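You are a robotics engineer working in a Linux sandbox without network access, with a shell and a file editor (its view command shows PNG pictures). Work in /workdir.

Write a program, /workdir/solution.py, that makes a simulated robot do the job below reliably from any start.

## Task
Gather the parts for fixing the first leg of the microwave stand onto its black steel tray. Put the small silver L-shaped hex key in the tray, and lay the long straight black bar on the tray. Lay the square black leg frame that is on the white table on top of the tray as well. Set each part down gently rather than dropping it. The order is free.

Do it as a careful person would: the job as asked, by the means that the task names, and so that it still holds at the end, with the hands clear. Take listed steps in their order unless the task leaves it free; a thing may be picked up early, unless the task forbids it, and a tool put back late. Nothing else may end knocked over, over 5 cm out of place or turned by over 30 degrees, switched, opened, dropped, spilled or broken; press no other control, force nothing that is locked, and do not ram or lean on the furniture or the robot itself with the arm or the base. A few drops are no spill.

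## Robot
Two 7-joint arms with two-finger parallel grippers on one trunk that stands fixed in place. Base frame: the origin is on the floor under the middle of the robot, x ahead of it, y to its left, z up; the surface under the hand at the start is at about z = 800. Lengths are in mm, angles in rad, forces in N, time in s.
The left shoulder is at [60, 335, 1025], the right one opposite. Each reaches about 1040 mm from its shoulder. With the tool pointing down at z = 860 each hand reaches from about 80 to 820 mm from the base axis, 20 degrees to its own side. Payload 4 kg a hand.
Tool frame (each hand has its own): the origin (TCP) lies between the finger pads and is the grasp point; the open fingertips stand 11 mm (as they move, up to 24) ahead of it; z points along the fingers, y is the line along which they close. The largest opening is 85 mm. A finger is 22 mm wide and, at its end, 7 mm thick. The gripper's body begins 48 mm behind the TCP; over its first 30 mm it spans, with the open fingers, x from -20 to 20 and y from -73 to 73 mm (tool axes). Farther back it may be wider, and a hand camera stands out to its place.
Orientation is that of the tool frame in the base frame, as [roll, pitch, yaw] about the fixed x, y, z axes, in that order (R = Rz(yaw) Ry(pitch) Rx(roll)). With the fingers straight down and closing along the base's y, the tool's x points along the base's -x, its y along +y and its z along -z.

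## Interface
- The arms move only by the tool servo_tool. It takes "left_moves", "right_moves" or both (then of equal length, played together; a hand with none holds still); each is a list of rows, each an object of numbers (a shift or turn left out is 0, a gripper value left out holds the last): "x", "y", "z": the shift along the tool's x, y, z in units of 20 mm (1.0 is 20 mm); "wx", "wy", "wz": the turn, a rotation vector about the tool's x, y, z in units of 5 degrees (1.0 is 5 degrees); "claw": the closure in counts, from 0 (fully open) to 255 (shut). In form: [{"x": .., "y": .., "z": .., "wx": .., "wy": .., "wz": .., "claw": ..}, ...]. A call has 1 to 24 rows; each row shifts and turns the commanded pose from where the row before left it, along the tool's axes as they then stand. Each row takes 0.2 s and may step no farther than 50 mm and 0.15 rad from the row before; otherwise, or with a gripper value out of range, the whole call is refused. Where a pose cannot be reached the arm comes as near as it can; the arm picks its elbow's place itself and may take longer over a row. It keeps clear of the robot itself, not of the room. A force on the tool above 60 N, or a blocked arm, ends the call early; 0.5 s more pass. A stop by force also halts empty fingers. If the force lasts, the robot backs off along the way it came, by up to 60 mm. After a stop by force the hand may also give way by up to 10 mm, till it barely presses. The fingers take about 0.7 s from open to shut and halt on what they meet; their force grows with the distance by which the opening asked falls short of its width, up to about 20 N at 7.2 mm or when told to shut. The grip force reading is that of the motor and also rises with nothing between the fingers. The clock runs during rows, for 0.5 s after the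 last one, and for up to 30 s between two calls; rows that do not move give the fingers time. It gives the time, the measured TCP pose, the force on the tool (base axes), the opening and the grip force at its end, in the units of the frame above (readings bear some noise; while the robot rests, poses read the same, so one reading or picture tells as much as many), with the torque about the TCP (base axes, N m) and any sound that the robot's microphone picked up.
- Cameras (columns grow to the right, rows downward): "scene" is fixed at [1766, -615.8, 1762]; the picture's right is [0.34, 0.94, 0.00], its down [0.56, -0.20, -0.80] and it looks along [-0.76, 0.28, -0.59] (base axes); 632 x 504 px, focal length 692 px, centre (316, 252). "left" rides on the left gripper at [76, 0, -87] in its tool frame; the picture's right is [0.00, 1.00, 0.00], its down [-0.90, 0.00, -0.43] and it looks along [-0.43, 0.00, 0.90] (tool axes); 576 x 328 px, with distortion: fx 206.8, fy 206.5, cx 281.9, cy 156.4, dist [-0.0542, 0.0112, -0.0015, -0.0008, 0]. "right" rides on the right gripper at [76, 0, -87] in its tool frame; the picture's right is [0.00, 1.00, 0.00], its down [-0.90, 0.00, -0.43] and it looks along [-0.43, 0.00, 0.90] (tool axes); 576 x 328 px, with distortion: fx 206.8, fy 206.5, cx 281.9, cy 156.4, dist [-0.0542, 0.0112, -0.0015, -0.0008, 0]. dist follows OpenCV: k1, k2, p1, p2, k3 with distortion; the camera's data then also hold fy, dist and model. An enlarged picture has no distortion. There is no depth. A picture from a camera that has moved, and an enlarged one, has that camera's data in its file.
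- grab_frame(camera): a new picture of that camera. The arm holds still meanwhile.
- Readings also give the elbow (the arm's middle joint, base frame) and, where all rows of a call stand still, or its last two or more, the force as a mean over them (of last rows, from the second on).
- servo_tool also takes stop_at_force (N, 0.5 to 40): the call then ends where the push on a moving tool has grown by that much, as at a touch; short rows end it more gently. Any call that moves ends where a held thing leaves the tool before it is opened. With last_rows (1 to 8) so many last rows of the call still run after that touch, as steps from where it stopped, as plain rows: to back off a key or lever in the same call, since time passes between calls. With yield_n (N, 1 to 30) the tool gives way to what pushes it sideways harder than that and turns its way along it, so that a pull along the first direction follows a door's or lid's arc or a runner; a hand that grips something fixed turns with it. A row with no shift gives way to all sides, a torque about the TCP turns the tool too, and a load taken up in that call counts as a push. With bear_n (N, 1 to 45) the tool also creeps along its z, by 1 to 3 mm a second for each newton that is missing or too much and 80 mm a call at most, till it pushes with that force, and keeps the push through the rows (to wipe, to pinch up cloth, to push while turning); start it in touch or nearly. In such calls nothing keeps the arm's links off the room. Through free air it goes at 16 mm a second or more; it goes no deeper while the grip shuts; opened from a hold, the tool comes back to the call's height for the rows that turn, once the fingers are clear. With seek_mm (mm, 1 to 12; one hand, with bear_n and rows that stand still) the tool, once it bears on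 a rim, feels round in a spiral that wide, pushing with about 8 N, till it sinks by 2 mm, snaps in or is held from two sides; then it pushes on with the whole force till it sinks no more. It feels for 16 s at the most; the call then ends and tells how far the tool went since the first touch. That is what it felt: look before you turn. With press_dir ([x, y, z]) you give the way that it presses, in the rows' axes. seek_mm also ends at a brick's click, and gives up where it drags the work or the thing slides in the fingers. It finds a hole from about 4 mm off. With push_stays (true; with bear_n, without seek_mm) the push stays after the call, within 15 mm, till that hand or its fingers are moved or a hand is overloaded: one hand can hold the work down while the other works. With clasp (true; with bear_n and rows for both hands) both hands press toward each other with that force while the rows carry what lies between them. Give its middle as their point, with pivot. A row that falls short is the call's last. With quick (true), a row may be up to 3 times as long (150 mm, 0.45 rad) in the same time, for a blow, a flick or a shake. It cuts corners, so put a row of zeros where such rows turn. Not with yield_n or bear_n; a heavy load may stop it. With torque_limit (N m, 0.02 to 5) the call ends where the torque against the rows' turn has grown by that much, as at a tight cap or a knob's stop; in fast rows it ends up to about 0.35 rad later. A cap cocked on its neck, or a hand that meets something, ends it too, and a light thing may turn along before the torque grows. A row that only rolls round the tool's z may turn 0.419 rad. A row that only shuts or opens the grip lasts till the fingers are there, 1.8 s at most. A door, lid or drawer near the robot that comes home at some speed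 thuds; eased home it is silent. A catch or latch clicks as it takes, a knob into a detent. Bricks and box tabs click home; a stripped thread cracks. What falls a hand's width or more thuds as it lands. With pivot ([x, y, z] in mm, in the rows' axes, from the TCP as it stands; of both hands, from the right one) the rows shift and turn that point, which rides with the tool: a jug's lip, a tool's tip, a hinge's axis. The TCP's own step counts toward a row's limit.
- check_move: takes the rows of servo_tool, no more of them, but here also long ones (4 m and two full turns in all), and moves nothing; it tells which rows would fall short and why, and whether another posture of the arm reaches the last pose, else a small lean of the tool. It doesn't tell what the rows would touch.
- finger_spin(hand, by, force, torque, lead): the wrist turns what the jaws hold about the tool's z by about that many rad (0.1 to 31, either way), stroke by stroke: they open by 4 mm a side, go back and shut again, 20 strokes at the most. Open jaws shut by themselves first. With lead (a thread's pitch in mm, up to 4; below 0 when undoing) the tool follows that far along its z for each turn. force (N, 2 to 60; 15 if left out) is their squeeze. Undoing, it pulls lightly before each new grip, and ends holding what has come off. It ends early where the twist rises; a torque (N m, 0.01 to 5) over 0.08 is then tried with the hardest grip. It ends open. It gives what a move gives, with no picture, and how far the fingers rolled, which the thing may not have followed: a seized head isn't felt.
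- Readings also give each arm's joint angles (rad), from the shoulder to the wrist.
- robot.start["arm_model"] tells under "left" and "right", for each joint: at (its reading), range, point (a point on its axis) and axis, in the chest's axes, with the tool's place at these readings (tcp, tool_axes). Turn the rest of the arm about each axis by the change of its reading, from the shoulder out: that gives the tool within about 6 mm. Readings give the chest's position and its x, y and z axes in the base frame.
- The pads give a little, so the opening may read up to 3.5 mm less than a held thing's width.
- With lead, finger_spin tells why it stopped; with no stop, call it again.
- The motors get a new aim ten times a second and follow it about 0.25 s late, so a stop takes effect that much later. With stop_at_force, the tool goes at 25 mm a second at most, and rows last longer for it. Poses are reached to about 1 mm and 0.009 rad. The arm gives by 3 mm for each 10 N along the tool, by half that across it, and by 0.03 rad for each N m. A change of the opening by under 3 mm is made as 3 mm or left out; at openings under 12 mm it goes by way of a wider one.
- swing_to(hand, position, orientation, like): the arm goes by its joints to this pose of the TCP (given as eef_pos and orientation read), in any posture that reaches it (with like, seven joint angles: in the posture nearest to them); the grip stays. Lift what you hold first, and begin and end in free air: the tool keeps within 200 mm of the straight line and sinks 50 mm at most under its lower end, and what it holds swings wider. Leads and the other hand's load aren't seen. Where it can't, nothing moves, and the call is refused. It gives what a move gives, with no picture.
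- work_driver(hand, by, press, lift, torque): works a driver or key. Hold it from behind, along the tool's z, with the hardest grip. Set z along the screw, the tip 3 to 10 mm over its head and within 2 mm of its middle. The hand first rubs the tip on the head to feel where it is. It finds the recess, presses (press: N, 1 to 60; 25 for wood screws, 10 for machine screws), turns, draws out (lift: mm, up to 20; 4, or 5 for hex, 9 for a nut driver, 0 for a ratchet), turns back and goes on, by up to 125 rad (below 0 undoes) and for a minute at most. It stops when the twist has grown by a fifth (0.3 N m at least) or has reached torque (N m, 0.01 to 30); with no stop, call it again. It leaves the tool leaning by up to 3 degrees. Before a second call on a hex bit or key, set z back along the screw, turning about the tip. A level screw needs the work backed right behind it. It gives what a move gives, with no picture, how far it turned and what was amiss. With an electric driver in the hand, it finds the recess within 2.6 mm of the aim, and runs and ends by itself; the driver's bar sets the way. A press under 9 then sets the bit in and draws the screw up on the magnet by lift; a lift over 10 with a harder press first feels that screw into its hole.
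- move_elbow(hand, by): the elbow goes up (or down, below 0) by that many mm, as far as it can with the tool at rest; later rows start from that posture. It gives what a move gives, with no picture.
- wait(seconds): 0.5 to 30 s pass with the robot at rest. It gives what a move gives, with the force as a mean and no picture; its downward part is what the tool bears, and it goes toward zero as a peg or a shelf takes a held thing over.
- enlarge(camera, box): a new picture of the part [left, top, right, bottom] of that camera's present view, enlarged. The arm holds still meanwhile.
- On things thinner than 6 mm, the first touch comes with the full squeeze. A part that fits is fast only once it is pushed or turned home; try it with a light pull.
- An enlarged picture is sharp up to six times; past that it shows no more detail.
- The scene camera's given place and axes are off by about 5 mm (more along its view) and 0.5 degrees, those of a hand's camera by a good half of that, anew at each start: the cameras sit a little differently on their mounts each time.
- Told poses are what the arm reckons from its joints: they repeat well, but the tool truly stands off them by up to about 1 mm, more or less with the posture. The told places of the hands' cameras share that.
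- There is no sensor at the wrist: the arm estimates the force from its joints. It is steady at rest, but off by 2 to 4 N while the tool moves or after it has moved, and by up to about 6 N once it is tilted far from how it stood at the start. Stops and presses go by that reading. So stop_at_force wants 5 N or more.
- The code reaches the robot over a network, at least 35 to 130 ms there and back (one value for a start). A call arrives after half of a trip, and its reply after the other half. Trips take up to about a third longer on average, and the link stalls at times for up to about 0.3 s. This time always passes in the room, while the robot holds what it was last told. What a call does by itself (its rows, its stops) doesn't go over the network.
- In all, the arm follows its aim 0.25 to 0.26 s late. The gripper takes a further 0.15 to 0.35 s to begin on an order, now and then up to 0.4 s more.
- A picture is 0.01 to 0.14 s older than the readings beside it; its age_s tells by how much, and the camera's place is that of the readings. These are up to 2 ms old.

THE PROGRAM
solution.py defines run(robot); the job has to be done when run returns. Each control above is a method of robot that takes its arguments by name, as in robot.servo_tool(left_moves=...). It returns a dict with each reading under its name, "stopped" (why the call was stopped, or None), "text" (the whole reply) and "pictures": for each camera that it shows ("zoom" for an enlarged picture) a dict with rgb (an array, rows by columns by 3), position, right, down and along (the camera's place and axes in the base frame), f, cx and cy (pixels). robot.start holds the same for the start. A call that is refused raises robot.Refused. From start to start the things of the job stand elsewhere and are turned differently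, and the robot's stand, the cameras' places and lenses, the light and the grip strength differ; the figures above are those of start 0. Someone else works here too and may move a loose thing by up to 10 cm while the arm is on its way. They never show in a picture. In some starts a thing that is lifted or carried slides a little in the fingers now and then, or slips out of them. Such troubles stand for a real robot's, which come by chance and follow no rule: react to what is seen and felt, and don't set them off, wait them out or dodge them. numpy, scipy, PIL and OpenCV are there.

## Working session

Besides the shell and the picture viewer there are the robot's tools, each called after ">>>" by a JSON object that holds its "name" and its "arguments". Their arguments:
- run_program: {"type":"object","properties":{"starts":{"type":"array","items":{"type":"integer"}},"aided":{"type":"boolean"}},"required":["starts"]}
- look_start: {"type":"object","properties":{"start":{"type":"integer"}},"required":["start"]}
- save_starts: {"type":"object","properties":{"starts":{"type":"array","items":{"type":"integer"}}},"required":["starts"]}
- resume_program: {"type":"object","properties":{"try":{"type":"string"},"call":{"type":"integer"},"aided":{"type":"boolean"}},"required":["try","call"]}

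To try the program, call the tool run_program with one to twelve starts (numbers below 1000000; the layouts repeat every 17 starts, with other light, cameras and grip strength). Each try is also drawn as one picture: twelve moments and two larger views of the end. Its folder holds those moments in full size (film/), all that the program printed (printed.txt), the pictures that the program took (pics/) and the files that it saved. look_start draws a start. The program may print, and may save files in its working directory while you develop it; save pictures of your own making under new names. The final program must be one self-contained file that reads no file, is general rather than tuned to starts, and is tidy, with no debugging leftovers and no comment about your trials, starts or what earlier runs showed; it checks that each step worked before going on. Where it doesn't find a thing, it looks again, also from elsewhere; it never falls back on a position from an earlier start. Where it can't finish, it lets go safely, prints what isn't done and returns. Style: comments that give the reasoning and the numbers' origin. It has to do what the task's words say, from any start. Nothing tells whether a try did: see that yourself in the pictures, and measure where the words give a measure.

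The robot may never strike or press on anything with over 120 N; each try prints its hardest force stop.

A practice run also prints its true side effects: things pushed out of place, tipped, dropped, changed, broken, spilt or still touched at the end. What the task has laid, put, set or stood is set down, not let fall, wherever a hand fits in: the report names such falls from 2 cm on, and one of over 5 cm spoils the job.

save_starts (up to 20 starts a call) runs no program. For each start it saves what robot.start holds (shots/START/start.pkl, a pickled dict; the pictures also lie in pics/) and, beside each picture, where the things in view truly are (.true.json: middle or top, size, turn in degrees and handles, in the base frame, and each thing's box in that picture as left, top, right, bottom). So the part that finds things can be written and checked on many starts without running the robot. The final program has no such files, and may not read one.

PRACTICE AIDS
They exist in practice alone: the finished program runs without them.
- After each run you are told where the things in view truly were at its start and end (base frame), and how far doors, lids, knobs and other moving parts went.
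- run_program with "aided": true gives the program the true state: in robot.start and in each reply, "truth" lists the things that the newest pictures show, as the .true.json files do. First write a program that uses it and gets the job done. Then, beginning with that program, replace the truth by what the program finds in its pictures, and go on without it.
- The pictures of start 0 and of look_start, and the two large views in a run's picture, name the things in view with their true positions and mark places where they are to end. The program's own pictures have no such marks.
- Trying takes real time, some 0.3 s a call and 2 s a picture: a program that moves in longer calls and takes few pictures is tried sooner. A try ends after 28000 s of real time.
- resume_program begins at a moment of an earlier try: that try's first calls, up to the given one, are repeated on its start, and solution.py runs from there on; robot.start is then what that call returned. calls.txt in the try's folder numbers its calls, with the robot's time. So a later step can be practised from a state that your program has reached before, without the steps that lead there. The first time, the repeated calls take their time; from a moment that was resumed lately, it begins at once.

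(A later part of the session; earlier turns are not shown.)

View /workdir/pics/m0.png

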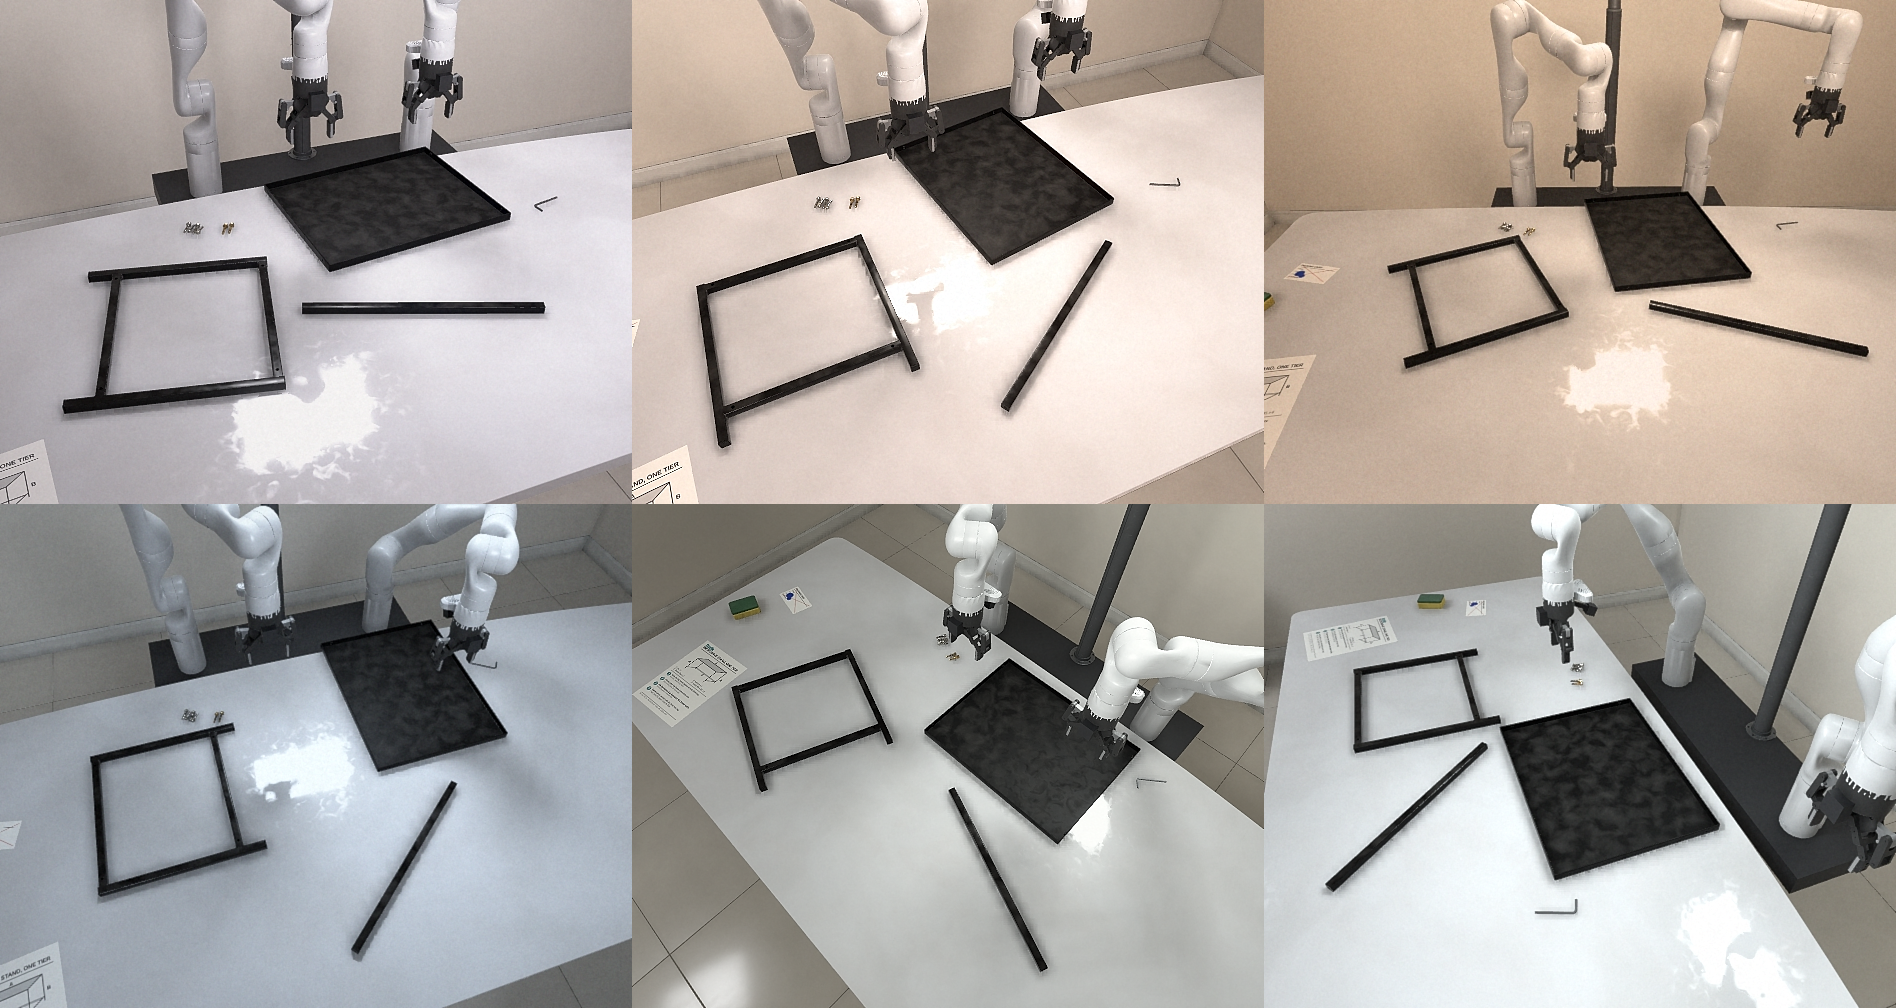

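View /workdir/pics/m1.png

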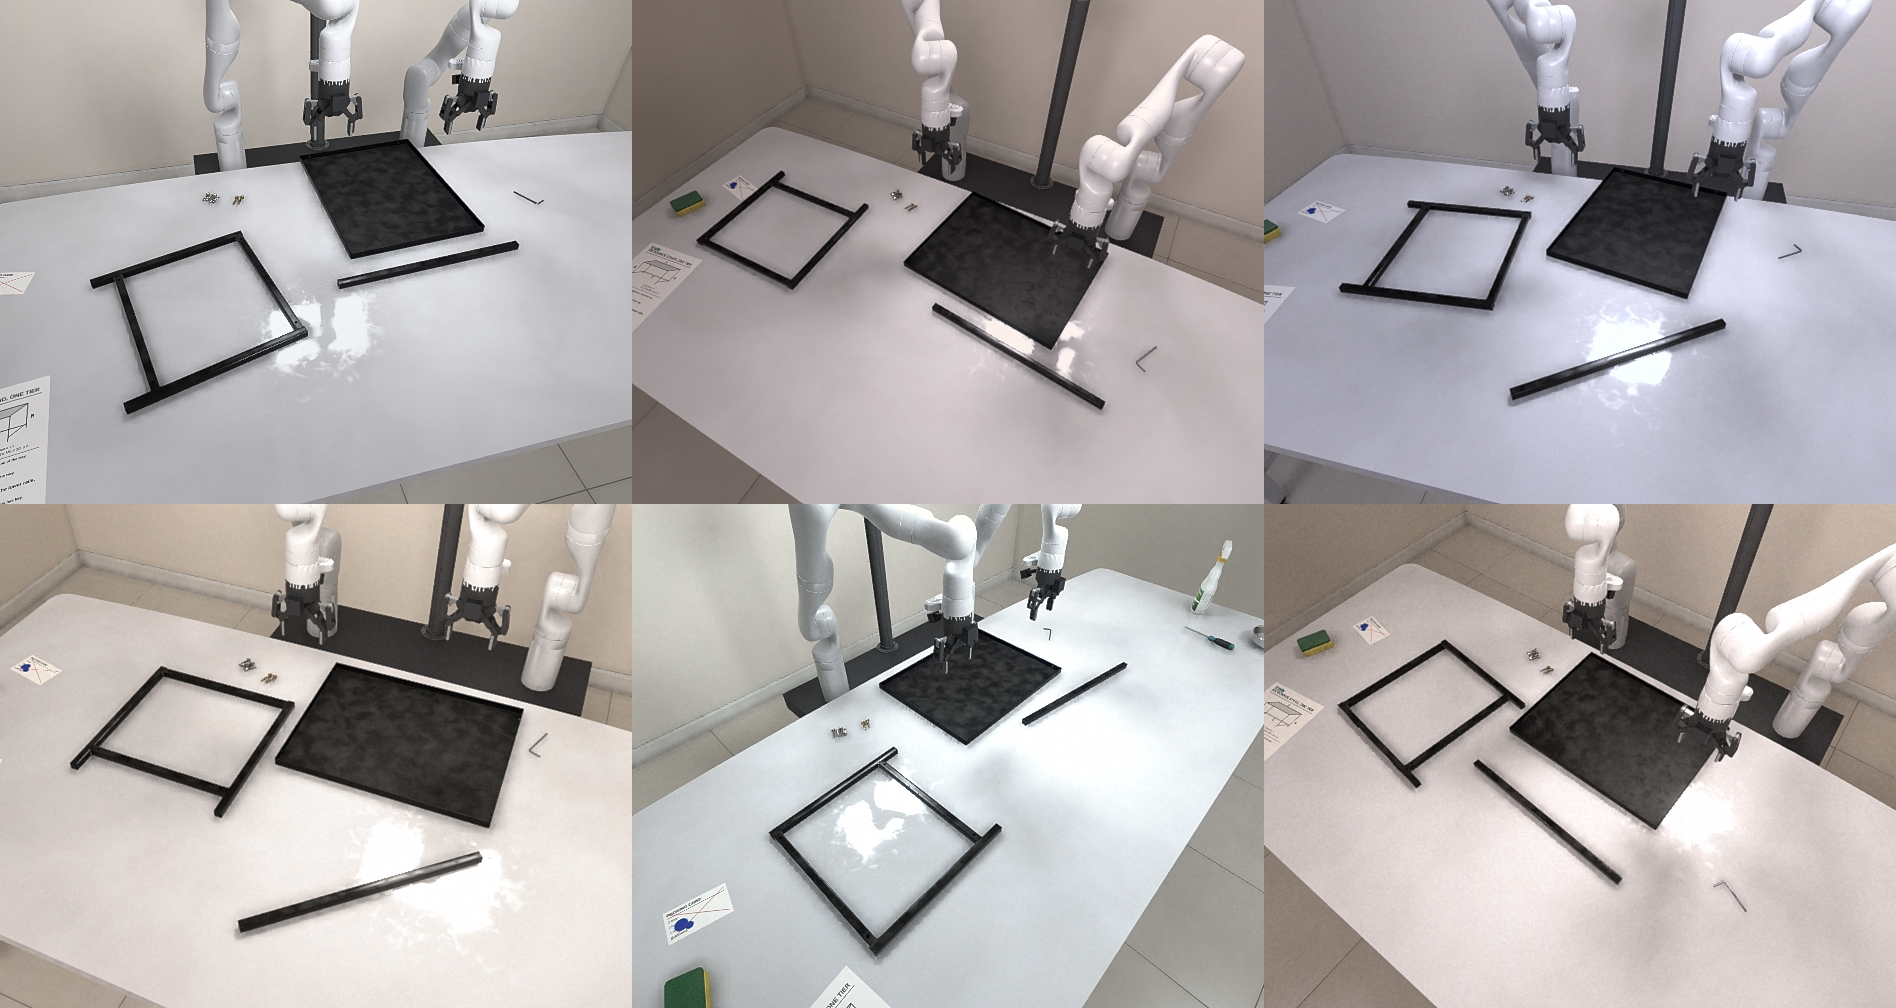

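View /workdir/pics/m2.png

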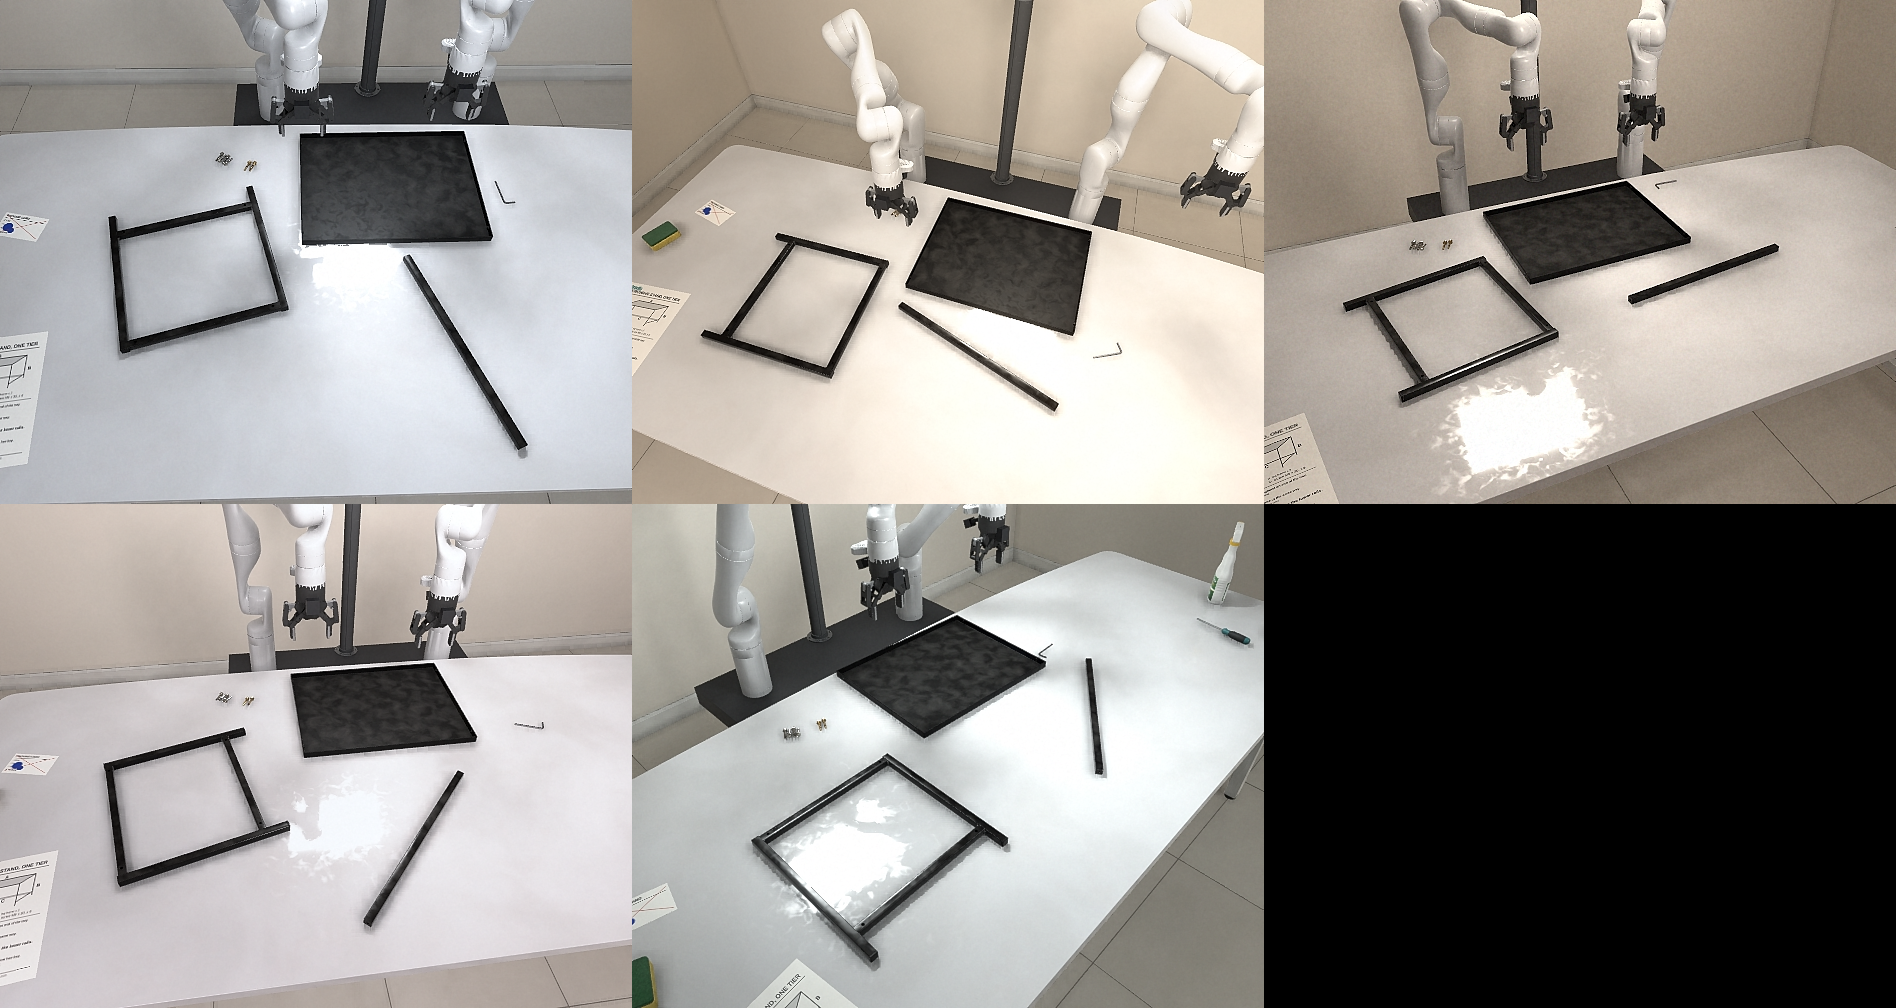

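```bash
mkdir -p /workdir/dev; cd /workdir; cat > dev/lib0.py <<'EOF'
import numpy as np, cv2, pickle
from scipy.spatial.transform import Rotation as Rot
np.set_printoptions(precision=2, suppress=True, linewidth=200)
def down(yaw):
    # tool x along yaw direction
    c,s=np.cos(yaw),np.sin(yaw)
    return np.array([[c,s,0],[s,-c,0],[0,0,-1.]])
class B:
    def __init__(s,robot):
        s.r=robot; s.last=robot.start; s.truth=robot.start.get('truth')
    def take(s,res,tag=''):
        s.last=res
        if res.get('truth'): s.truth=res['truth']
        return res
    def pose(s,h):
        return np.array(s.last[h+'_eef_pos']),Rot.from_euler('xyz',s.last[h+'_orientation']).as_matrix()
    def show(s,h,tag=''):
        l=s.last
        print(tag,'t',l['t'],h,l[h+'_eef_pos'],l[h+'_orientation'],'F',l[h+'_force'],'T',l[h+'_ft_torque'],'gap',l[h+'_finger_gap'],l[h+'_grasp_force'],'q',l[h+'_joint angles'],l['stopped'],list(l['pictures']))
    def rows(s,h,p,R,step=30,astep=0.1,frm=None):
        p0,R0=frm or s.pose(h)
        if R is None: R=R0
        w=Rot.from_matrix(R0.T@R).as_rotvec()
        n=int(max(1,np.ceil(np.linalg.norm(p-p0)/step),np.ceil(np.linalg.norm(w)/astep)))
        out=[]
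        for i in range(n):
            Ri=R0@Rot.from_rotvec(w*i/n).as_matrix()
            d=Ri.T@(p-p0)/n/20; ww=w/n/np.radians(5)
            out.append(dict(x=float(d[0]),y=float(d[1]),z=float(d[2]),wx=float(ww[0]),wy=float(ww[1]),wz=float(ww[2])))
        return out
    def go(s,h,p,R=None,step=30,astep=0.1,**k):
        rows=s.rows(h,np.array(p,float),R,step,astep)
        for i in range(0,len(rows),24):
            s.take(s.r.servo_tool(**{h+'_moves':rows[i:i+24]},**k))
            if s.last['stopped']: break
        s.show(h,'go %s'%np.array(p))
    def claw(s,h,c):
        s.take(s.r.servo_tool(**{h+'_moves':[dict(claw=c),{},{}]})); s.show(h,'claw %d'%c)
    def thing(s,n):
        return [t for t in s.truth if t['name']==n][0]
EOF
cat dev/lib0.py > solution.py; cat >> solution.py <<'EOF'
def run(robot):
    b=B(robot)
    print(b.truth if not isinstance(b.truth,list) else b.truth[:4])
    if isinstance(b.truth,dict): b.truth=b.truth['things']
    T={n:b.thing(n) for n in ['leg frame','brace bar','hex key','steel tray']}
    for n,t in T.items():
        x=t['box']; r=robot.enlarge(camera='scene',box=[x[0]-10,x[1]-10,x[2]+10,x[3]+10])
        print(r['text']); print({a:(v.shape if a=='rgb' else v) for a,v in r['pictures']['zoom'].items()}, list(r))
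    f=T['leg frame']; a=np.radians(f['yaw']); c=np.array(f['centre'])
    ex=np.array([np.cos(a),np.sin(a),0]); ey=np.array([-np.sin(a),np.cos(a),0])
    g=c-135*ey
    R=down(a+np.pi)
    print(robot.check_move(right_moves=b.rows('right',g+[0,0,100],R,4000,10))['text'])
    print(robot.check_move(right_moves=b.rows('right',g+[400,0,100],R,100,10)))
    b.go('right',g+[0,0,200],R); print(b.last['text'])
    robot.grab_frame(camera='right')
    b.go('right',g+[0,0,70],R)
    robot.grab_frame(camera='right')
    b.claw('right',100)
    b.go('right',g+[0,0,18],R,stop_at_force=8)
    robot.grab_frame(camera='right')
    b.claw('right',255)
    robot.grab_frame(camera='right')
    for z in (25,35,50,80):
        b.go('right',g+[0,0,z],R,step=5)
        b.take(robot.wait(seconds=1)); b.show('right','wait')
        r=robot.enlarge(camera='scene',box=[30,200,330,440]); print([t for t in r['truth'] if t['name']=='leg frame'])
    b.go('right',g+[0,0,18],R,step=5)
    b.claw('right',100)
    b.go('right',g+[0,0,100],R)
    for c_ in (0,50,100,150,200,220,235,255):
        b.claw('right',c_)
    b.go('right',c+[0,0,60],R)
    b.go('right',c+[0,0,0],R,step=3,stop_at_force=6); print(b.last['text'])
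    b.go('right',c+[0,0,100],R)
EOF
```

```text
(no output)
```

>>> {"name": "run_program", "arguments": {"starts": [0], "aided": true}}

```text
start 0: the program crashed; ended at 0 s after 0 calls; force stops 0; side effects: none; picture: runs/002_start0/film.png
truly, at the start (base frame, mm): hex key middle [534.0, 479.0, 802.0], turned -80.0 degrees; steel tray middle [387.0, 72.0, 811.0], turned 95.0 degrees; brace bar middle [802.0, -25.0, 809.0], turned 70.0 degrees; leg frame middle [679.0, -521.0, 809.0], turned -11.0 degrees; screw middle [365.0, -331.0, 805.0], turned -116.0 degrees; screw middle [363.0, -347.0, 805.0], turned -116.0 degrees; screw middle [345.0, -404.0, 805.0], turned 56.0 degrees; screw middle [337.0, -412.0, 805.0], turned -121.0 degrees; screw middle [331.0, -423.0, 805.0], turned 59.0 degrees; screw middle [325.0, -432.0, 805.0], turned -123.0 degrees
truly, at the end (base frame, mm): hex key middle [534.0, 479.0, 802.0], turned -80.0 degrees; steel tray middle [387.0, 72.0, 811.0], turned 95.0 degrees; brace bar middle [802.0, -25.0, 809.0], turned 70.0 degrees; leg frame middle [679.0, -521.0, 809.0], turned -11.0 degrees; screw middle [365.0, -331.0, 805.0], turned -116.0 degrees; screw middle [363.0, -347.0, 805.0], turned -116.0 degrees; screw middle [345.0, -404.0, 805.0], turned 56.0 degrees; screw middle [337.0, -412.0, 805.0], turned -121.0 degrees; screw middle [331.0, -423.0, 805.0], turned 59.0 degrees; screw middle [325.0, -432.0, 805.0], turned -123.0 degrees
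[{'name': 'hex key', 'centre': [534.0, 479.0, 802.0], 'size': [85.0, 33.0, 5.0], 'yaw': -80.0, 'tilt': 0, 'foot_top_z': [800.0, 805.0]}, {'name': 'steel tray', 'centre': [387.0, 72.0, 811.0], 'size': [510.0, 400.0, 22.0], 'yaw': 95.0, 'tilt': 0, 'foot_top_z': [800.0, 822.0]}, {'name': 'brace bar', 'centre': [802.0, -25.0, 809.0], 'size': [510.0, 19.0, 19.0], 'yaw': 70.0, 'tilt': 0, 'foot_top_z': [800.0, 819.0]}, {'name': 'leg frame', 'centre': [679.0, -521.0, 809.0], 'size': [400.0, 400.0, 19.0], 'yaw': -11.0, 'tilt': 0, 'foot_top_z': [800.0, 819.0]}]
Traceback (most recent call last):
  File "solution.py", line 47, in run
    x=t['box']; r=robot.enlarge(camera='scene',box=[x[0]-10,x[1]-10,x[2]+10,x[3]+10])
      ~^^^^^^^
KeyError: 'box'
```

```bash
cd /workdir; python3 - <<'EOF'
s=open('solution.py').read()
s=s.replace("x=t['box'];","x={'leg frame':[62,256,286,414],'brace bar':[302,290,380,324],'hex key':[490,180,558,230],'steel tray':[264,146,511,272]}[n];")
open('solution.py','w').write(s)
EOF
```

```text
(no output)
```

>>> {"name": "run_program", "arguments": {"starts": [0], "aided": true}}

```text
start 0: the program ran to its end; ended at 52 s after 41 calls; force stops 0; side effects: none; picture: runs/003_start0/film.png
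truly, at the start (base frame, mm): hex key middle [534.0, 479.0, 802.0], turned -80.0 degrees; steel tray middle [387.0, 72.0, 811.0], turned 95.0 degrees; brace bar middle [802.0, -25.0, 809.0], turned 70.0 degrees; leg frame middle [679.0, -521.0, 809.0], turned -11.0 degrees; screw middle [365.0, -331.0, 805.0], turned -116.0 degrees; screw middle [363.0, -347.0, 805.0], turned -116.0 degrees; screw middle [345.0, -404.0, 805.0], turned 56.0 degrees; screw middle [337.0, -412.0, 805.0], turned -121.0 degrees; screw middle [331.0, -423.0, 805.0], turned 59.0 degrees; screw middle [325.0, -432.0, 805.0], turned -123.0 degrees
truly, at the end (base frame, mm): hex key middle [534.0, 479.0, 802.0], turned -80.0 degrees; steel tray middle [387.0, 72.0, 811.0], turned 95.0 degrees; brace bar middle [802.0, -25.0, 809.0], turned 70.0 degrees; leg frame middle [678.0, -521.0, 809.0], turned -11.0 degrees; screw middle [345.0, -404.0, 805.0], turned 56.0 degrees; screw middle [331.0, -423.0, 805.0], turned 59.0 degrees; screw middle [337.0, -412.0, 805.0], turned -121.0 degrees; screw middle [363.0, -347.0, 805.0], turned -116.0 degrees; screw middle [325.0, -432.0, 805.0], turned -123.0 degrees; screw middle [365.0, -331.0, 805.0], turned -116.0 degrees
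, 0.35, 0.06] gap 35.1 0.0 q [-0.747, 1.356, -1.703, 0.611, 1.555, 1.824, 3.061] None []
claw 200 t 40.3 right [652.3, -654.1, 895.7] [-3.14, -0.002, 2.939] F [1.2, 0.3, -0.7] T [-0.09, 0.34, 0.05] gap 18.3 0.0 q [-0.747, 1.356, -1.703, 0.611, 1.555, 1.824, 3.061] None []
claw 220 t 41.9 right [652.3, -654.1, 895.7] [-3.14, -0.002, 2.939] F [1.2, 0.3, -0.7] T [-0.08, 0.35, 0.07] gap 11.7 0.1 q [-0.747, 1.356, -1.703, 0.611, 1.555, 1.824, 3.061] None []
claw 235 t 43.4 right [652.3, -654.1, 895.7] [-3.14, -0.002, 2.939] F [1.3, 0.3, -0.7] T [-0.09, 0.35, 0.07] gap 6.9 0.1 q [-0.747, 1.356, -1.703, 0.611, 1.555, 1.824, 3.061] None []
claw 255 t 44.8 right [652.3, -654.1, 895.7] [-3.14, -0.002, 2.939] F [1.3, 0.4, -0.7] T [-0.09, 0.35, 0.07] gap 0.0 16.3 q [-0.747, 1.356, -1.703, 0.611, 1.555, 1.824, 3.061] None []
go [ 679. -521.  869.] t 46.4 right [678.3, -520.6, 868.5] [-3.135, 0.004, 2.951] F [0.8, -1.4, -0.2] T [0.13, 0.17, 0.25] gap 0.0 16.4 q [-0.651, 1.395, -1.703, 0.871, 1.527, 1.785, 2.716] None []
go [ 679. -521.  809.] t 50.5 right [678.9, -521.0, 824.0] [3.136, 0.002, 2.951] F [-1.6, -1.1, 0.5] T [0.09, -0.15, 0.01] gap 0.0 15.9 q [-0.674, 1.459, -1.686, 0.92, 1.548, 1.724, 2.697] stopped in row 18 (right hand): the force on the tool changed by as much as was asked; the commanded pose now lies on the row's line, as far along as the tool got []
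t: 50.5
left_eef_pos: [431.2, 159.6, 1057.7]
left_orientation: [3.142, 0.0, 3.141]
left_force: [-0.5, -0.3, -0.2]
left_ft_torque: [0.07, 0.05, 0.03]
left_finger_gap: 85.2
left_grasp_force: 0.0
left_joint angles: [0.038, 0.286, -0.522, 1.525, 0.145, 1.368, 2.569]
left_elbow: [176.0, 331.9, 1428.9]
right_eef_pos: [678.9, -521.0, 824.0]
right_orientation: [3.136, 0.002, 2.951]
right_force: [-1.6, -1.1, 0.5]
right_ft_torque: [0.09, -0.15, 0.01]
right_finger_gap: 0.0
right_grasp_force: 15.9
right_joint angles: [-0.674, 1.459, -1.686, 0.92, 1.548, 1.724, 2.697]
right_elbow: [378.0, -600.1, 1078.1]
right joints allow a turn about the tool's z of: [5.76, -0.349]
chest position: [0.0, 0.0, 1024.8]
chest axes: [[1.0, 0.0, 0.0], [0.0, 1.0, 0.0], [0.0, 0.0, 1.0]]
stopped in row 18 (right hand): the force on the tool changed by as much as was asked; the commanded pose now lies on the row's line, as far along as the tool got
go [ 679. -521.  909.] t 51.6 right [679.3, -520.5, 909.0] [-3.14, -0.005, 2.951] F [-0.4, -0.1, -0.2] T [0.13, -0.02, 0.07] gap 0.0 16.2 q [-0.62, 1.333, -1.71, 0.778, 1.497, 1.841, 2.766] None []
```

```bash
cd /workdir; ls runs/003_start0 runs/003_start0/pics; grep -v '^left_\|^right_\|^chest' runs/003_start0/printed.txt | cut -c1-700; head -20 runs/003_start0/calls.txt | cut -c1-200
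```

```text
runs/003_start0:
calls.txt
film
film.png
pics
printed.txt
solution.py

runs/003_start0/pics:
000_left.json
000_left.png
000_right.json
000_right.png
000_scene.json
000_scene.png
001_zoom.json
001_zoom.png
002_zoom.json
002_zoom.png
003_zoom.json
003_zoom.png
004_zoom.json
004_zoom.png
009_right.json
009_right.png
011_right.json
011_right.png
015_right.json
015_right.png
017_right.json
017_right.png
020_zoom.json
020_zoom.png
024_zoom.json
024_zoom.png
027_zoom.json
027_zoom.png
031_zoom.json
031_zoom.png
[{'name': 'hex key', 'centre': [534.0, 479.0, 802.0], 'size': [85.0, 33.0, 5.0], 'yaw': -80.0, 'tilt': 0, 'foot_top_z': [800.0, 805.0]}, {'name': 'steel tray', 'centre': [387.0, 72.0, 811.0], 'size': [510.0, 400.0, 22.0], 'yaw': 95.0, 'tilt': 0, 'foot_top_z': [800.0, 822.0]}, {'name': 'brace bar', 'centre': [802.0, -25.0, 809.0], 'size': [510.0, 19.0, 19.0], 'yaw': 70.0, 'tilt': 0, 'foot_top_z': [800.0, 819.0]}, {'name': 'leg frame', 'centre': [679.0, -521.0, 809.0], 'size': [400.0, 400.0, 19.0], 'yaw': -11.0, 'tilt': 0, 'foot_top_z': [800.0, 819.0]}]
2.59 times; it has an f, cx and cy of its own
{'position': array([1766. , -615.8, 1762. ]), 'right': array([0.34, 0.94, 0.  ]), 'down': array([ 0.56, -0.2 , -0.8 ]), 'along': array([-0.76,  0.28, -0.59]), 'f': 1793.3, 'cx': 683.8, 'cy': 37.0, 'age_s': 0.096, 'rgb': (504, 632, 3)} ['stopped', 'text', '2.59 times; it has an f, cx and cy of its own', 'truth', 'pictures']
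6.45 times; it has an f, cx and cy of its own
{'position': array([1766. , -615.8, 1762. ]), 'right': array([0.34, 0.94, 0.  ]), 'down': array([ 0.56, -0.2 , -0.8 ]), 'along': array([-0.76,  0.28, -0.59]), 'f': 4465.0, 'cx': 154.8, 'cy': -102.7, 'age_s': 0.09, 'rgb': (504, 632, 3)} ['stopped', 'text', '6.45 times; it has an f, cx and cy of its own', 'truth', 'pictures']
7.18 times; it has an f, cx and cy of its own
{'position': array([1766. , -615.8, 1762. ]), 'right': array([0.34, 0.94, 0.  ]), 'down': array([ 0.56, -0.2 , -0.8 ]), 'along': array([-0.76,  0.28, -0.59]), 'f': 4972.4, 'cx': -1177.8, 'cy': 589.5, 'age_s': 0.036, 'rgb': (504, 632, 3)} ['stopped', 'text', '7.18 times; it has an f, cx and cy of its own', 'truth', 'pictures']
2.37 times; it has an f, cx and cy of its own
{'position': array([1766. , -615.8, 1762. ]), 'right': array([0.34, 0.94, 0.  ]), 'down': array([ 0.56, -0.2 , -0.8 ]), 'along': array([-0.76,  0.28, -0.59]), 'f': 1638.9, 'cx': 146.8, 'cy': 353.8, 'age_s': 0.04, 'rgb': (504, 632, 3)} ['stopped', 'text', '2.37 times; it has an f, cx and cy of its own', 'truth', 'pictures']
right hand would fall short: row 1 (row 1: joint 7 at its end (1 is at the shoulder); short by 7.0 mm and 0.0 rad; another posture of the arm reaches the last pose)
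{'stopped': None, 'text': 'right hand would fall short: row 5, 6, 7, 8, 9 (row 5: joint 7 at its end (1 is at the shoulder); short by 54.0 mm and 0.017 rad; no clear posture reaches the last pose from here)', 'right hand would fall short': 'row 5, 6, 7, 8, 9 (row 5: joint 7 at its end (1 is at the shoulder); short by 54.0 mm and 0.017 rad; no clear posture reaches the last pose from here)', 'truth': [{'name': 'hex key', 'centre': [534.0, 479.0, 802.0], 'size': [85.0, 33.0, 5.0], 'yaw': -80.0, 'tilt': 0, 'foot_top_z': [800.0, 805.0]}, {'name': 'steel tray', 'centre': [387.0, 72.0, 811.0], 'size': [510.0, 400.0, 22.0], 'yaw': 95.0, 'tilt': 0, 'foot_top_z': [800.0, 822.0]}, {'name': 'brace bar'
go [ 653.24 -653.52 1009.  ] t 5.4 right [635.7, -612.3, 1012.3] [3.141, 0.0, 2.969] F [-0.5, -0.2, -1.1] T [0.05, 0.2, 0.09] gap 85.2 0.0 q [-0.681, 1.203, -1.819, 0.545, 1.581, 2.011, 3.063] None []
t: 5.4
right hand out of reach, approached as far as the arm can: row 18 (row 18: joint 6, 7 at its end (1 is at the shoulder); short by 16.0 mm and 0.0 rad)
right joints allow a turn about the tool's z of: [6.109, 0.0]
go [ 653.24 -653.52  879.  ] t 7.1 right [652.5, -653.8, 880.2] [-3.141, -0.003, 2.946] F [-1.7, 0.1, 0.3] T [-0.13, -0.21, 0.03] gap 85.2 0.1 q [-0.759, 1.365, -1.646, 0.637, 1.506, 1.784, 3.054] None []
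claw 100 t 8.7 right [653.4, -653.4, 879.1] [3.142, -0.003, 2.945] F [-0.4, -0.6, 0.4] T [0.07, 0.07, 0.21] gap 52.5 0.1 q [-0.757, 1.365, -1.646, 0.634, 1.508, 1.784, 3.054] None []
go [ 653.24 -653.52  827.  ] t 11.3 right [652.9, -654.5, 827.2] [-3.14, 0.005, 2.946] F [0.8, 0.0, 0.9] T [-0.07, 0.43, 0.2] gap 51.9 0.1 q [-0.799, 1.429, -1.607, 0.737, 1.506, 1.695, 3.002] None []
claw 255 t 13.2 right [653.0, -654.3, 827.1] [-3.14, 0.005, 2.944] F [0.9, 0.0, 0.8] T [-0.08, 0.48, 0.22] gap 18.9 19.9 q [-0.799, 1.431, -1.607, 0.737, 1.504, 1.695, 3.002] None []
go [ 653.24 -653.52  834.  ] t 14.2 right [653.4, -653.6, 832.4] [-3.137, -0.002, 2.946] F [0.0, -0.6, -4.4] T [-0.08, 0.33, 0.03] gap 19.2 20.0 q [-0.789, 1.426, -1.616, 0.717, 1.513, 1.712, 3.011] None []
wait t 15.7 right [653.5, -653.4, 832.2] [-3.138, -0.002, 2.948] F [-0.4, -0.1, -4.7] T [-0.21, 0.13, -0.02] gap 19.2 19.9 q [-0.789, 1.426, -1.618, 0.716, 1.513, 1.712, 3.012] None []
[{'name': 'leg frame', 'centre': [679.0, -520.0, 812.0], 'size': [400.0, 400.0, 19.0], 'yaw': -11.0, 'tilt': 1, 'foot_top_z': [800.0, 825.0]}]
go [ 653.24 -653.52  844.  ] t 17.0 right [653.4, -654.3, 846.0] [3.14, 0.003, 2.955] F [0.0, -0.1, -5.9] T [-0.29, 0.06, 0.11] gap 19.5 19.9 q [-0.787, 1.405, -1.62, 0.702, 1.499, 1.724, 3.032] None []
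wait t 18.5 right [653.2, -654.2, 845.5] [3.138, 0.003, 2.955] F [0.1, -0.4, -5.3] T [-0.17, 0.28, -0.14] gap 19.5 19.0 q [-0.789, 1.407, -1.62, 0.703, 1.497, 1.724, 3.03] None []
[{'name': 'leg frame', 'centre': [678.0, -521.0, 820.0], 'size': [400.0, 400.0, 19.0], 'yaw': -11.0, 'tilt': 3, 'foot_top_z': [800.0, 840.0]}]
go [ 653.24 -653.52  859.  ] t 19.8 right [653.5, -653.8, 858.7] [3.141, -0.004, 2.955] F [0.0, -0.1, -5.5] T [-0.38, 0.22, 0.17] gap 20.1 19.5 q [-0.771, 1.386, -1.613, 0.668, 1.487, 1.745, 3.047] None []
wait t 21.3 right [653.3, -653.8, 858.6] [3.14, -0.005, 2.955] F [-0.2, -0.2, -5.7] T [-0.43, 0.21, 0.04] gap 20.1 19.5 q [-0.771, 1.386, -1.613, 0.668, 1.487, 1.747, 3.047] None []
[{'name': 'leg frame', 'centre': [678.0, -521.0, 828.0], 'size': [400.0, 400.0, 19.0], 'yaw': -11.0, 'tilt': 5, 'foot_top_z': [800.0, 856.0]}]
go [ 653.24 -653.52  889.  ] t 23.3 right [652.9, -652.7, 888.9] [3.141, -0.004, 2.948] F [0.2, 0.4, -5.6] T [-0.29, 0.39, 0.12] gap 21.3 19.2 q [-0.752, 1.349, -1.644, 0.623, 1.499, 1.796, 3.063] None []
wait t 24.9 right [653.0, -652.8, 889.3] [3.141, -0.002, 2.948] F [-0.1, 0.1, -5.5] T [-0.33, 0.25, 0.25] gap 21.3 19.8 q [-0.752, 1.349, -1.644, 0.621, 1.499, 1.796, 3.065] None []
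[{'name': 'leg frame', 'centre': [677.0, -522.0, 845.0], 'size': [400.0, 400.0, 19.0], 'yaw': -11.0, 'tilt': 10, 'foot_top_z': [800.0, 891.0]}]
go [ 653.24 -653.52  827.  ] t 28.1 right [652.8, -654.5, 830.6] [3.137, 0.007, 2.946] F [-1.0, 0.7, 2.8] T [-0.02, 0.24, 0.26] gap 18.9 19.3 q [-0.801, 1.435, -1.635, 0.733, 1.522, 1.707, 3.007] None []
claw 100 t 30.7 right [652.8, -654.5, 830.6] [3.137, 0.007, 2.948] F [0.0, 0.4, 0.0] T [-0.12, 0.18, 0.2] gap 51.6 0.1 q [-0.801, 1.433, -1.634, 0.733, 1.52, 1.707, 3.007] None []
go [ 653.24 -653.52  909.  ] t 31.9 right [652.2, -654.4, 895.8] [-3.14, 0.0, 2.939] F [1.2, -0.2, -0.9] T [-0.03, 0.29, 0.04] gap 51.6 0.1 q [-0.747, 1.356, -1.703, 0.611, 1.555, 1.824, 3.061] None []
claw 0 t 33.7 right [652.3, -654.1, 895.8] [-3.14, -0.002, 2.939] F [1.3, 0.4, -0.7] T [-0.09, 0.34, 0.06] gap 85.2 0.0 q [-0.747, 1.356, -1.703, 0.611, 1.555, 1.824, 3.061] None []
claw 50 t 35.2 right [652.3, -654.1, 895.7] [-3.14, -0.002, 2.939] F [1.3, 0.3, -0.7] T [-0.08, 0.35, 0.07] gap 68.4 0.1 q [-0.747, 1.356, -1.703, 0.611, 1.555, 1.824, 3.061] None []
claw 100 t 36.8 right [652.3, -654.1, 895.7] [-3.14, -0.002, 2.939] F [1.2, 0.4, -0.7] T [-0.09, 0.34, 0.06] gap 52.5 0.1 q [-0.747, 1.356, -1.703, 0.611, 1.555, 1.824, 3.061] None []
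claw 150 t 38.5 right [652.3, -654.1, 895.7] [-3.14, -0.002, 2.939] F [1.2, 0.3, -0.7] T [-0.1, 0.35, 0.06] gap 35.1 0.0 q [-0.747, 1.356, -1.703, 0.611, 1.555, 1.824, 3.061] None []
claw 200 t 40.3 right [652.3, -654.1, 895.7] [-3.14, -0.002, 2.939] F [1.2, 0.3, -0.7] T [-0.09, 0.34, 0.05] gap 18.3 0.0 q [-0.747, 1.356, -1.703, 0.611, 1.555, 1.824, 3.061] None []
claw 220 t 41.9 right [652.3, -654.1, 895.7] [-3.14, -0.002, 2.939] F [1.2, 0.3, -0.7] T [-0.08, 0.35, 0.07] gap 11.7 0.1 q [-0.747, 1.356, -1.703, 0.611, 1.555, 1.824, 3.061] None []
claw 235 t 43.4 right [652.3, -654.1, 895.7] [-3.14, -0.002, 2.939] F [1.3, 0.3, -0.7] T [-0.09, 0.35, 0.07] gap 6.9 0.1 q [-0.747, 1.356, -1.703, 0.611, 1.555, 1.824, 3.061] None []
claw 255 t 44.8 right [652.3, -654.1, 895.7] [-3.14, -0.002, 2.939] F [1.3, 0.4, -0.7] T [-0.09, 0.35, 0.07] gap 0.0 16.3 q [-0.747, 1.356, -1.703, 0.611, 1.555, 1.824, 3.061] None []
go [ 679. -521.  869.] t 46.4 right [678.3, -520.6, 868.5] [-3.135, 0.004, 2.951] F [0.8, -1.4, -0.2] T [0.13, 0.17, 0.25] gap 0.0 16.4 q [-0.651, 1.395, -1.703, 0.871, 1.527, 1.785, 2.716] None []
go [ 679. -521.  809.] t 50.5 right [678.9, -521.0, 824.0] [3.136, 0.002, 2.951] F [-1.6, -1.1, 0.5] T [0.09, -0.15, 0.01] gap 0.0 15.9 q [-0.674, 1.459, -1.686, 0.92, 1.548, 1.724, 2.697] stopped in row 18 (right hand): the force on the tool changed by as much as was asked; the commanded pose now lies on the row's line, as far along as the tool got []
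t: 50.5
right joints allow a turn about the tool's z of: [5.76, -0.349]
stopped in row 18 (right hand): the force on the tool changed by as much as was asked; the commanded pose now lies on the row's line, as far along as the tool got
go [ 679. -521.  909.] t 51.6 right [679.3, -520.5, 909.0] [-3.14, -0.005, 2.951] F [-0.4, -0.1, -0.2] T [0.13, -0.02, 0.07] gap 0.0 16.2 q [-0.62, 1.333, -1.71, 0.778, 1.497, 1.841, 2.766] None []
1 0.1 s enlarge
2 0.1 s enlarge
3 0.2 s enlarge
4 0.3 s enlarge
5 0.3 s check_move
6 0.4 s check_move
7 5.4 s servo_tool
8 5.5 s grab_frame
9 7.1 s servo_tool
10 7.1 s grab_frame
11 8.7 s servo_tool
12 11.3 s servo_tool
13 11.4 s grab_frame
14 13.2 s servo_tool
15 13.2 s grab_frame
16 14.2 s servo_tool
17 15.7 s wait
18 15.8 s enlarge
19 17.0 s servo_tool
20 18.5 s wait
```

View /workdir/runs/003_start0/film.png

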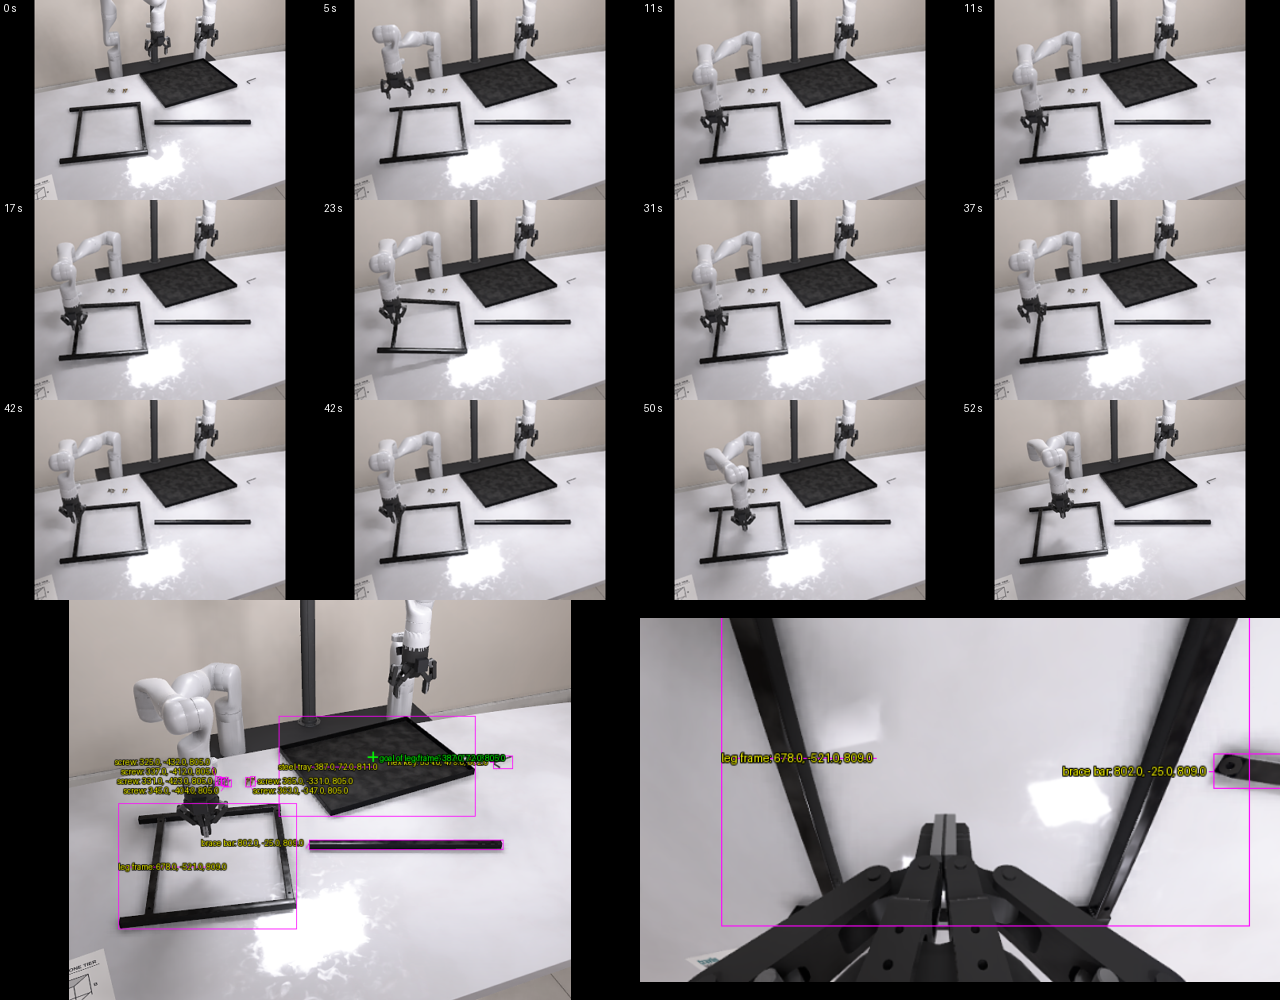

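```bash
cd /workdir; cat > dev/mont.py <<'EOF'
import sys
from PIL import Image
out=sys.argv[1]; cols=int(sys.argv[2]); fs=sys.argv[3:]
ims=[Image.open(f).convert('RGB') for f in fs]
w=max(i.width for i in ims); h=max(i.height for i in ims)
W=Image.new('RGB',(w*cols,h*((len(ims)+cols-1)//cols)))
for k,i in enumerate(ims): W.paste(i,(w*(k%cols),h*(k//cols)))
W.save(out)
EOF
P=runs/003_start0/pics; python3 dev/mont.py pics/a.png 2 $P/00[1-4]_zoom.png; python3 dev/mont.py pics/b.png 2 $P/009_right.png $P/011_right.png $P/015_right.png $P/017_right.png; cat $P/001_zoom.json $P/009_right.json
```

```text
{"position": [1766.0, -615.8, 1762.0], "right": [0.3425, 0.9395, 0.0], "down": [0.5587, -0.2037, -0.8039], "along": [-0.7553, 0.2754, -0.5947], "f": 1793.3, "cx": 683.8, "cy": 37.0, "age_s": 0.096}{"position": [559.8, -598.0, 1098.3], "right": [0.1731, 0.9849, -0.0006], "down": [0.8884, -0.1559, 0.4318], "along": [0.4251, -0.0753, -0.902], "f": 206.8, "cx": 281.9, "cy": 156.4, "fy": 206.5, "dist": [-0.0542, 0.0112, -0.0015, -0.0008, 0], "model": "radial", "age_s": 0.021}
```

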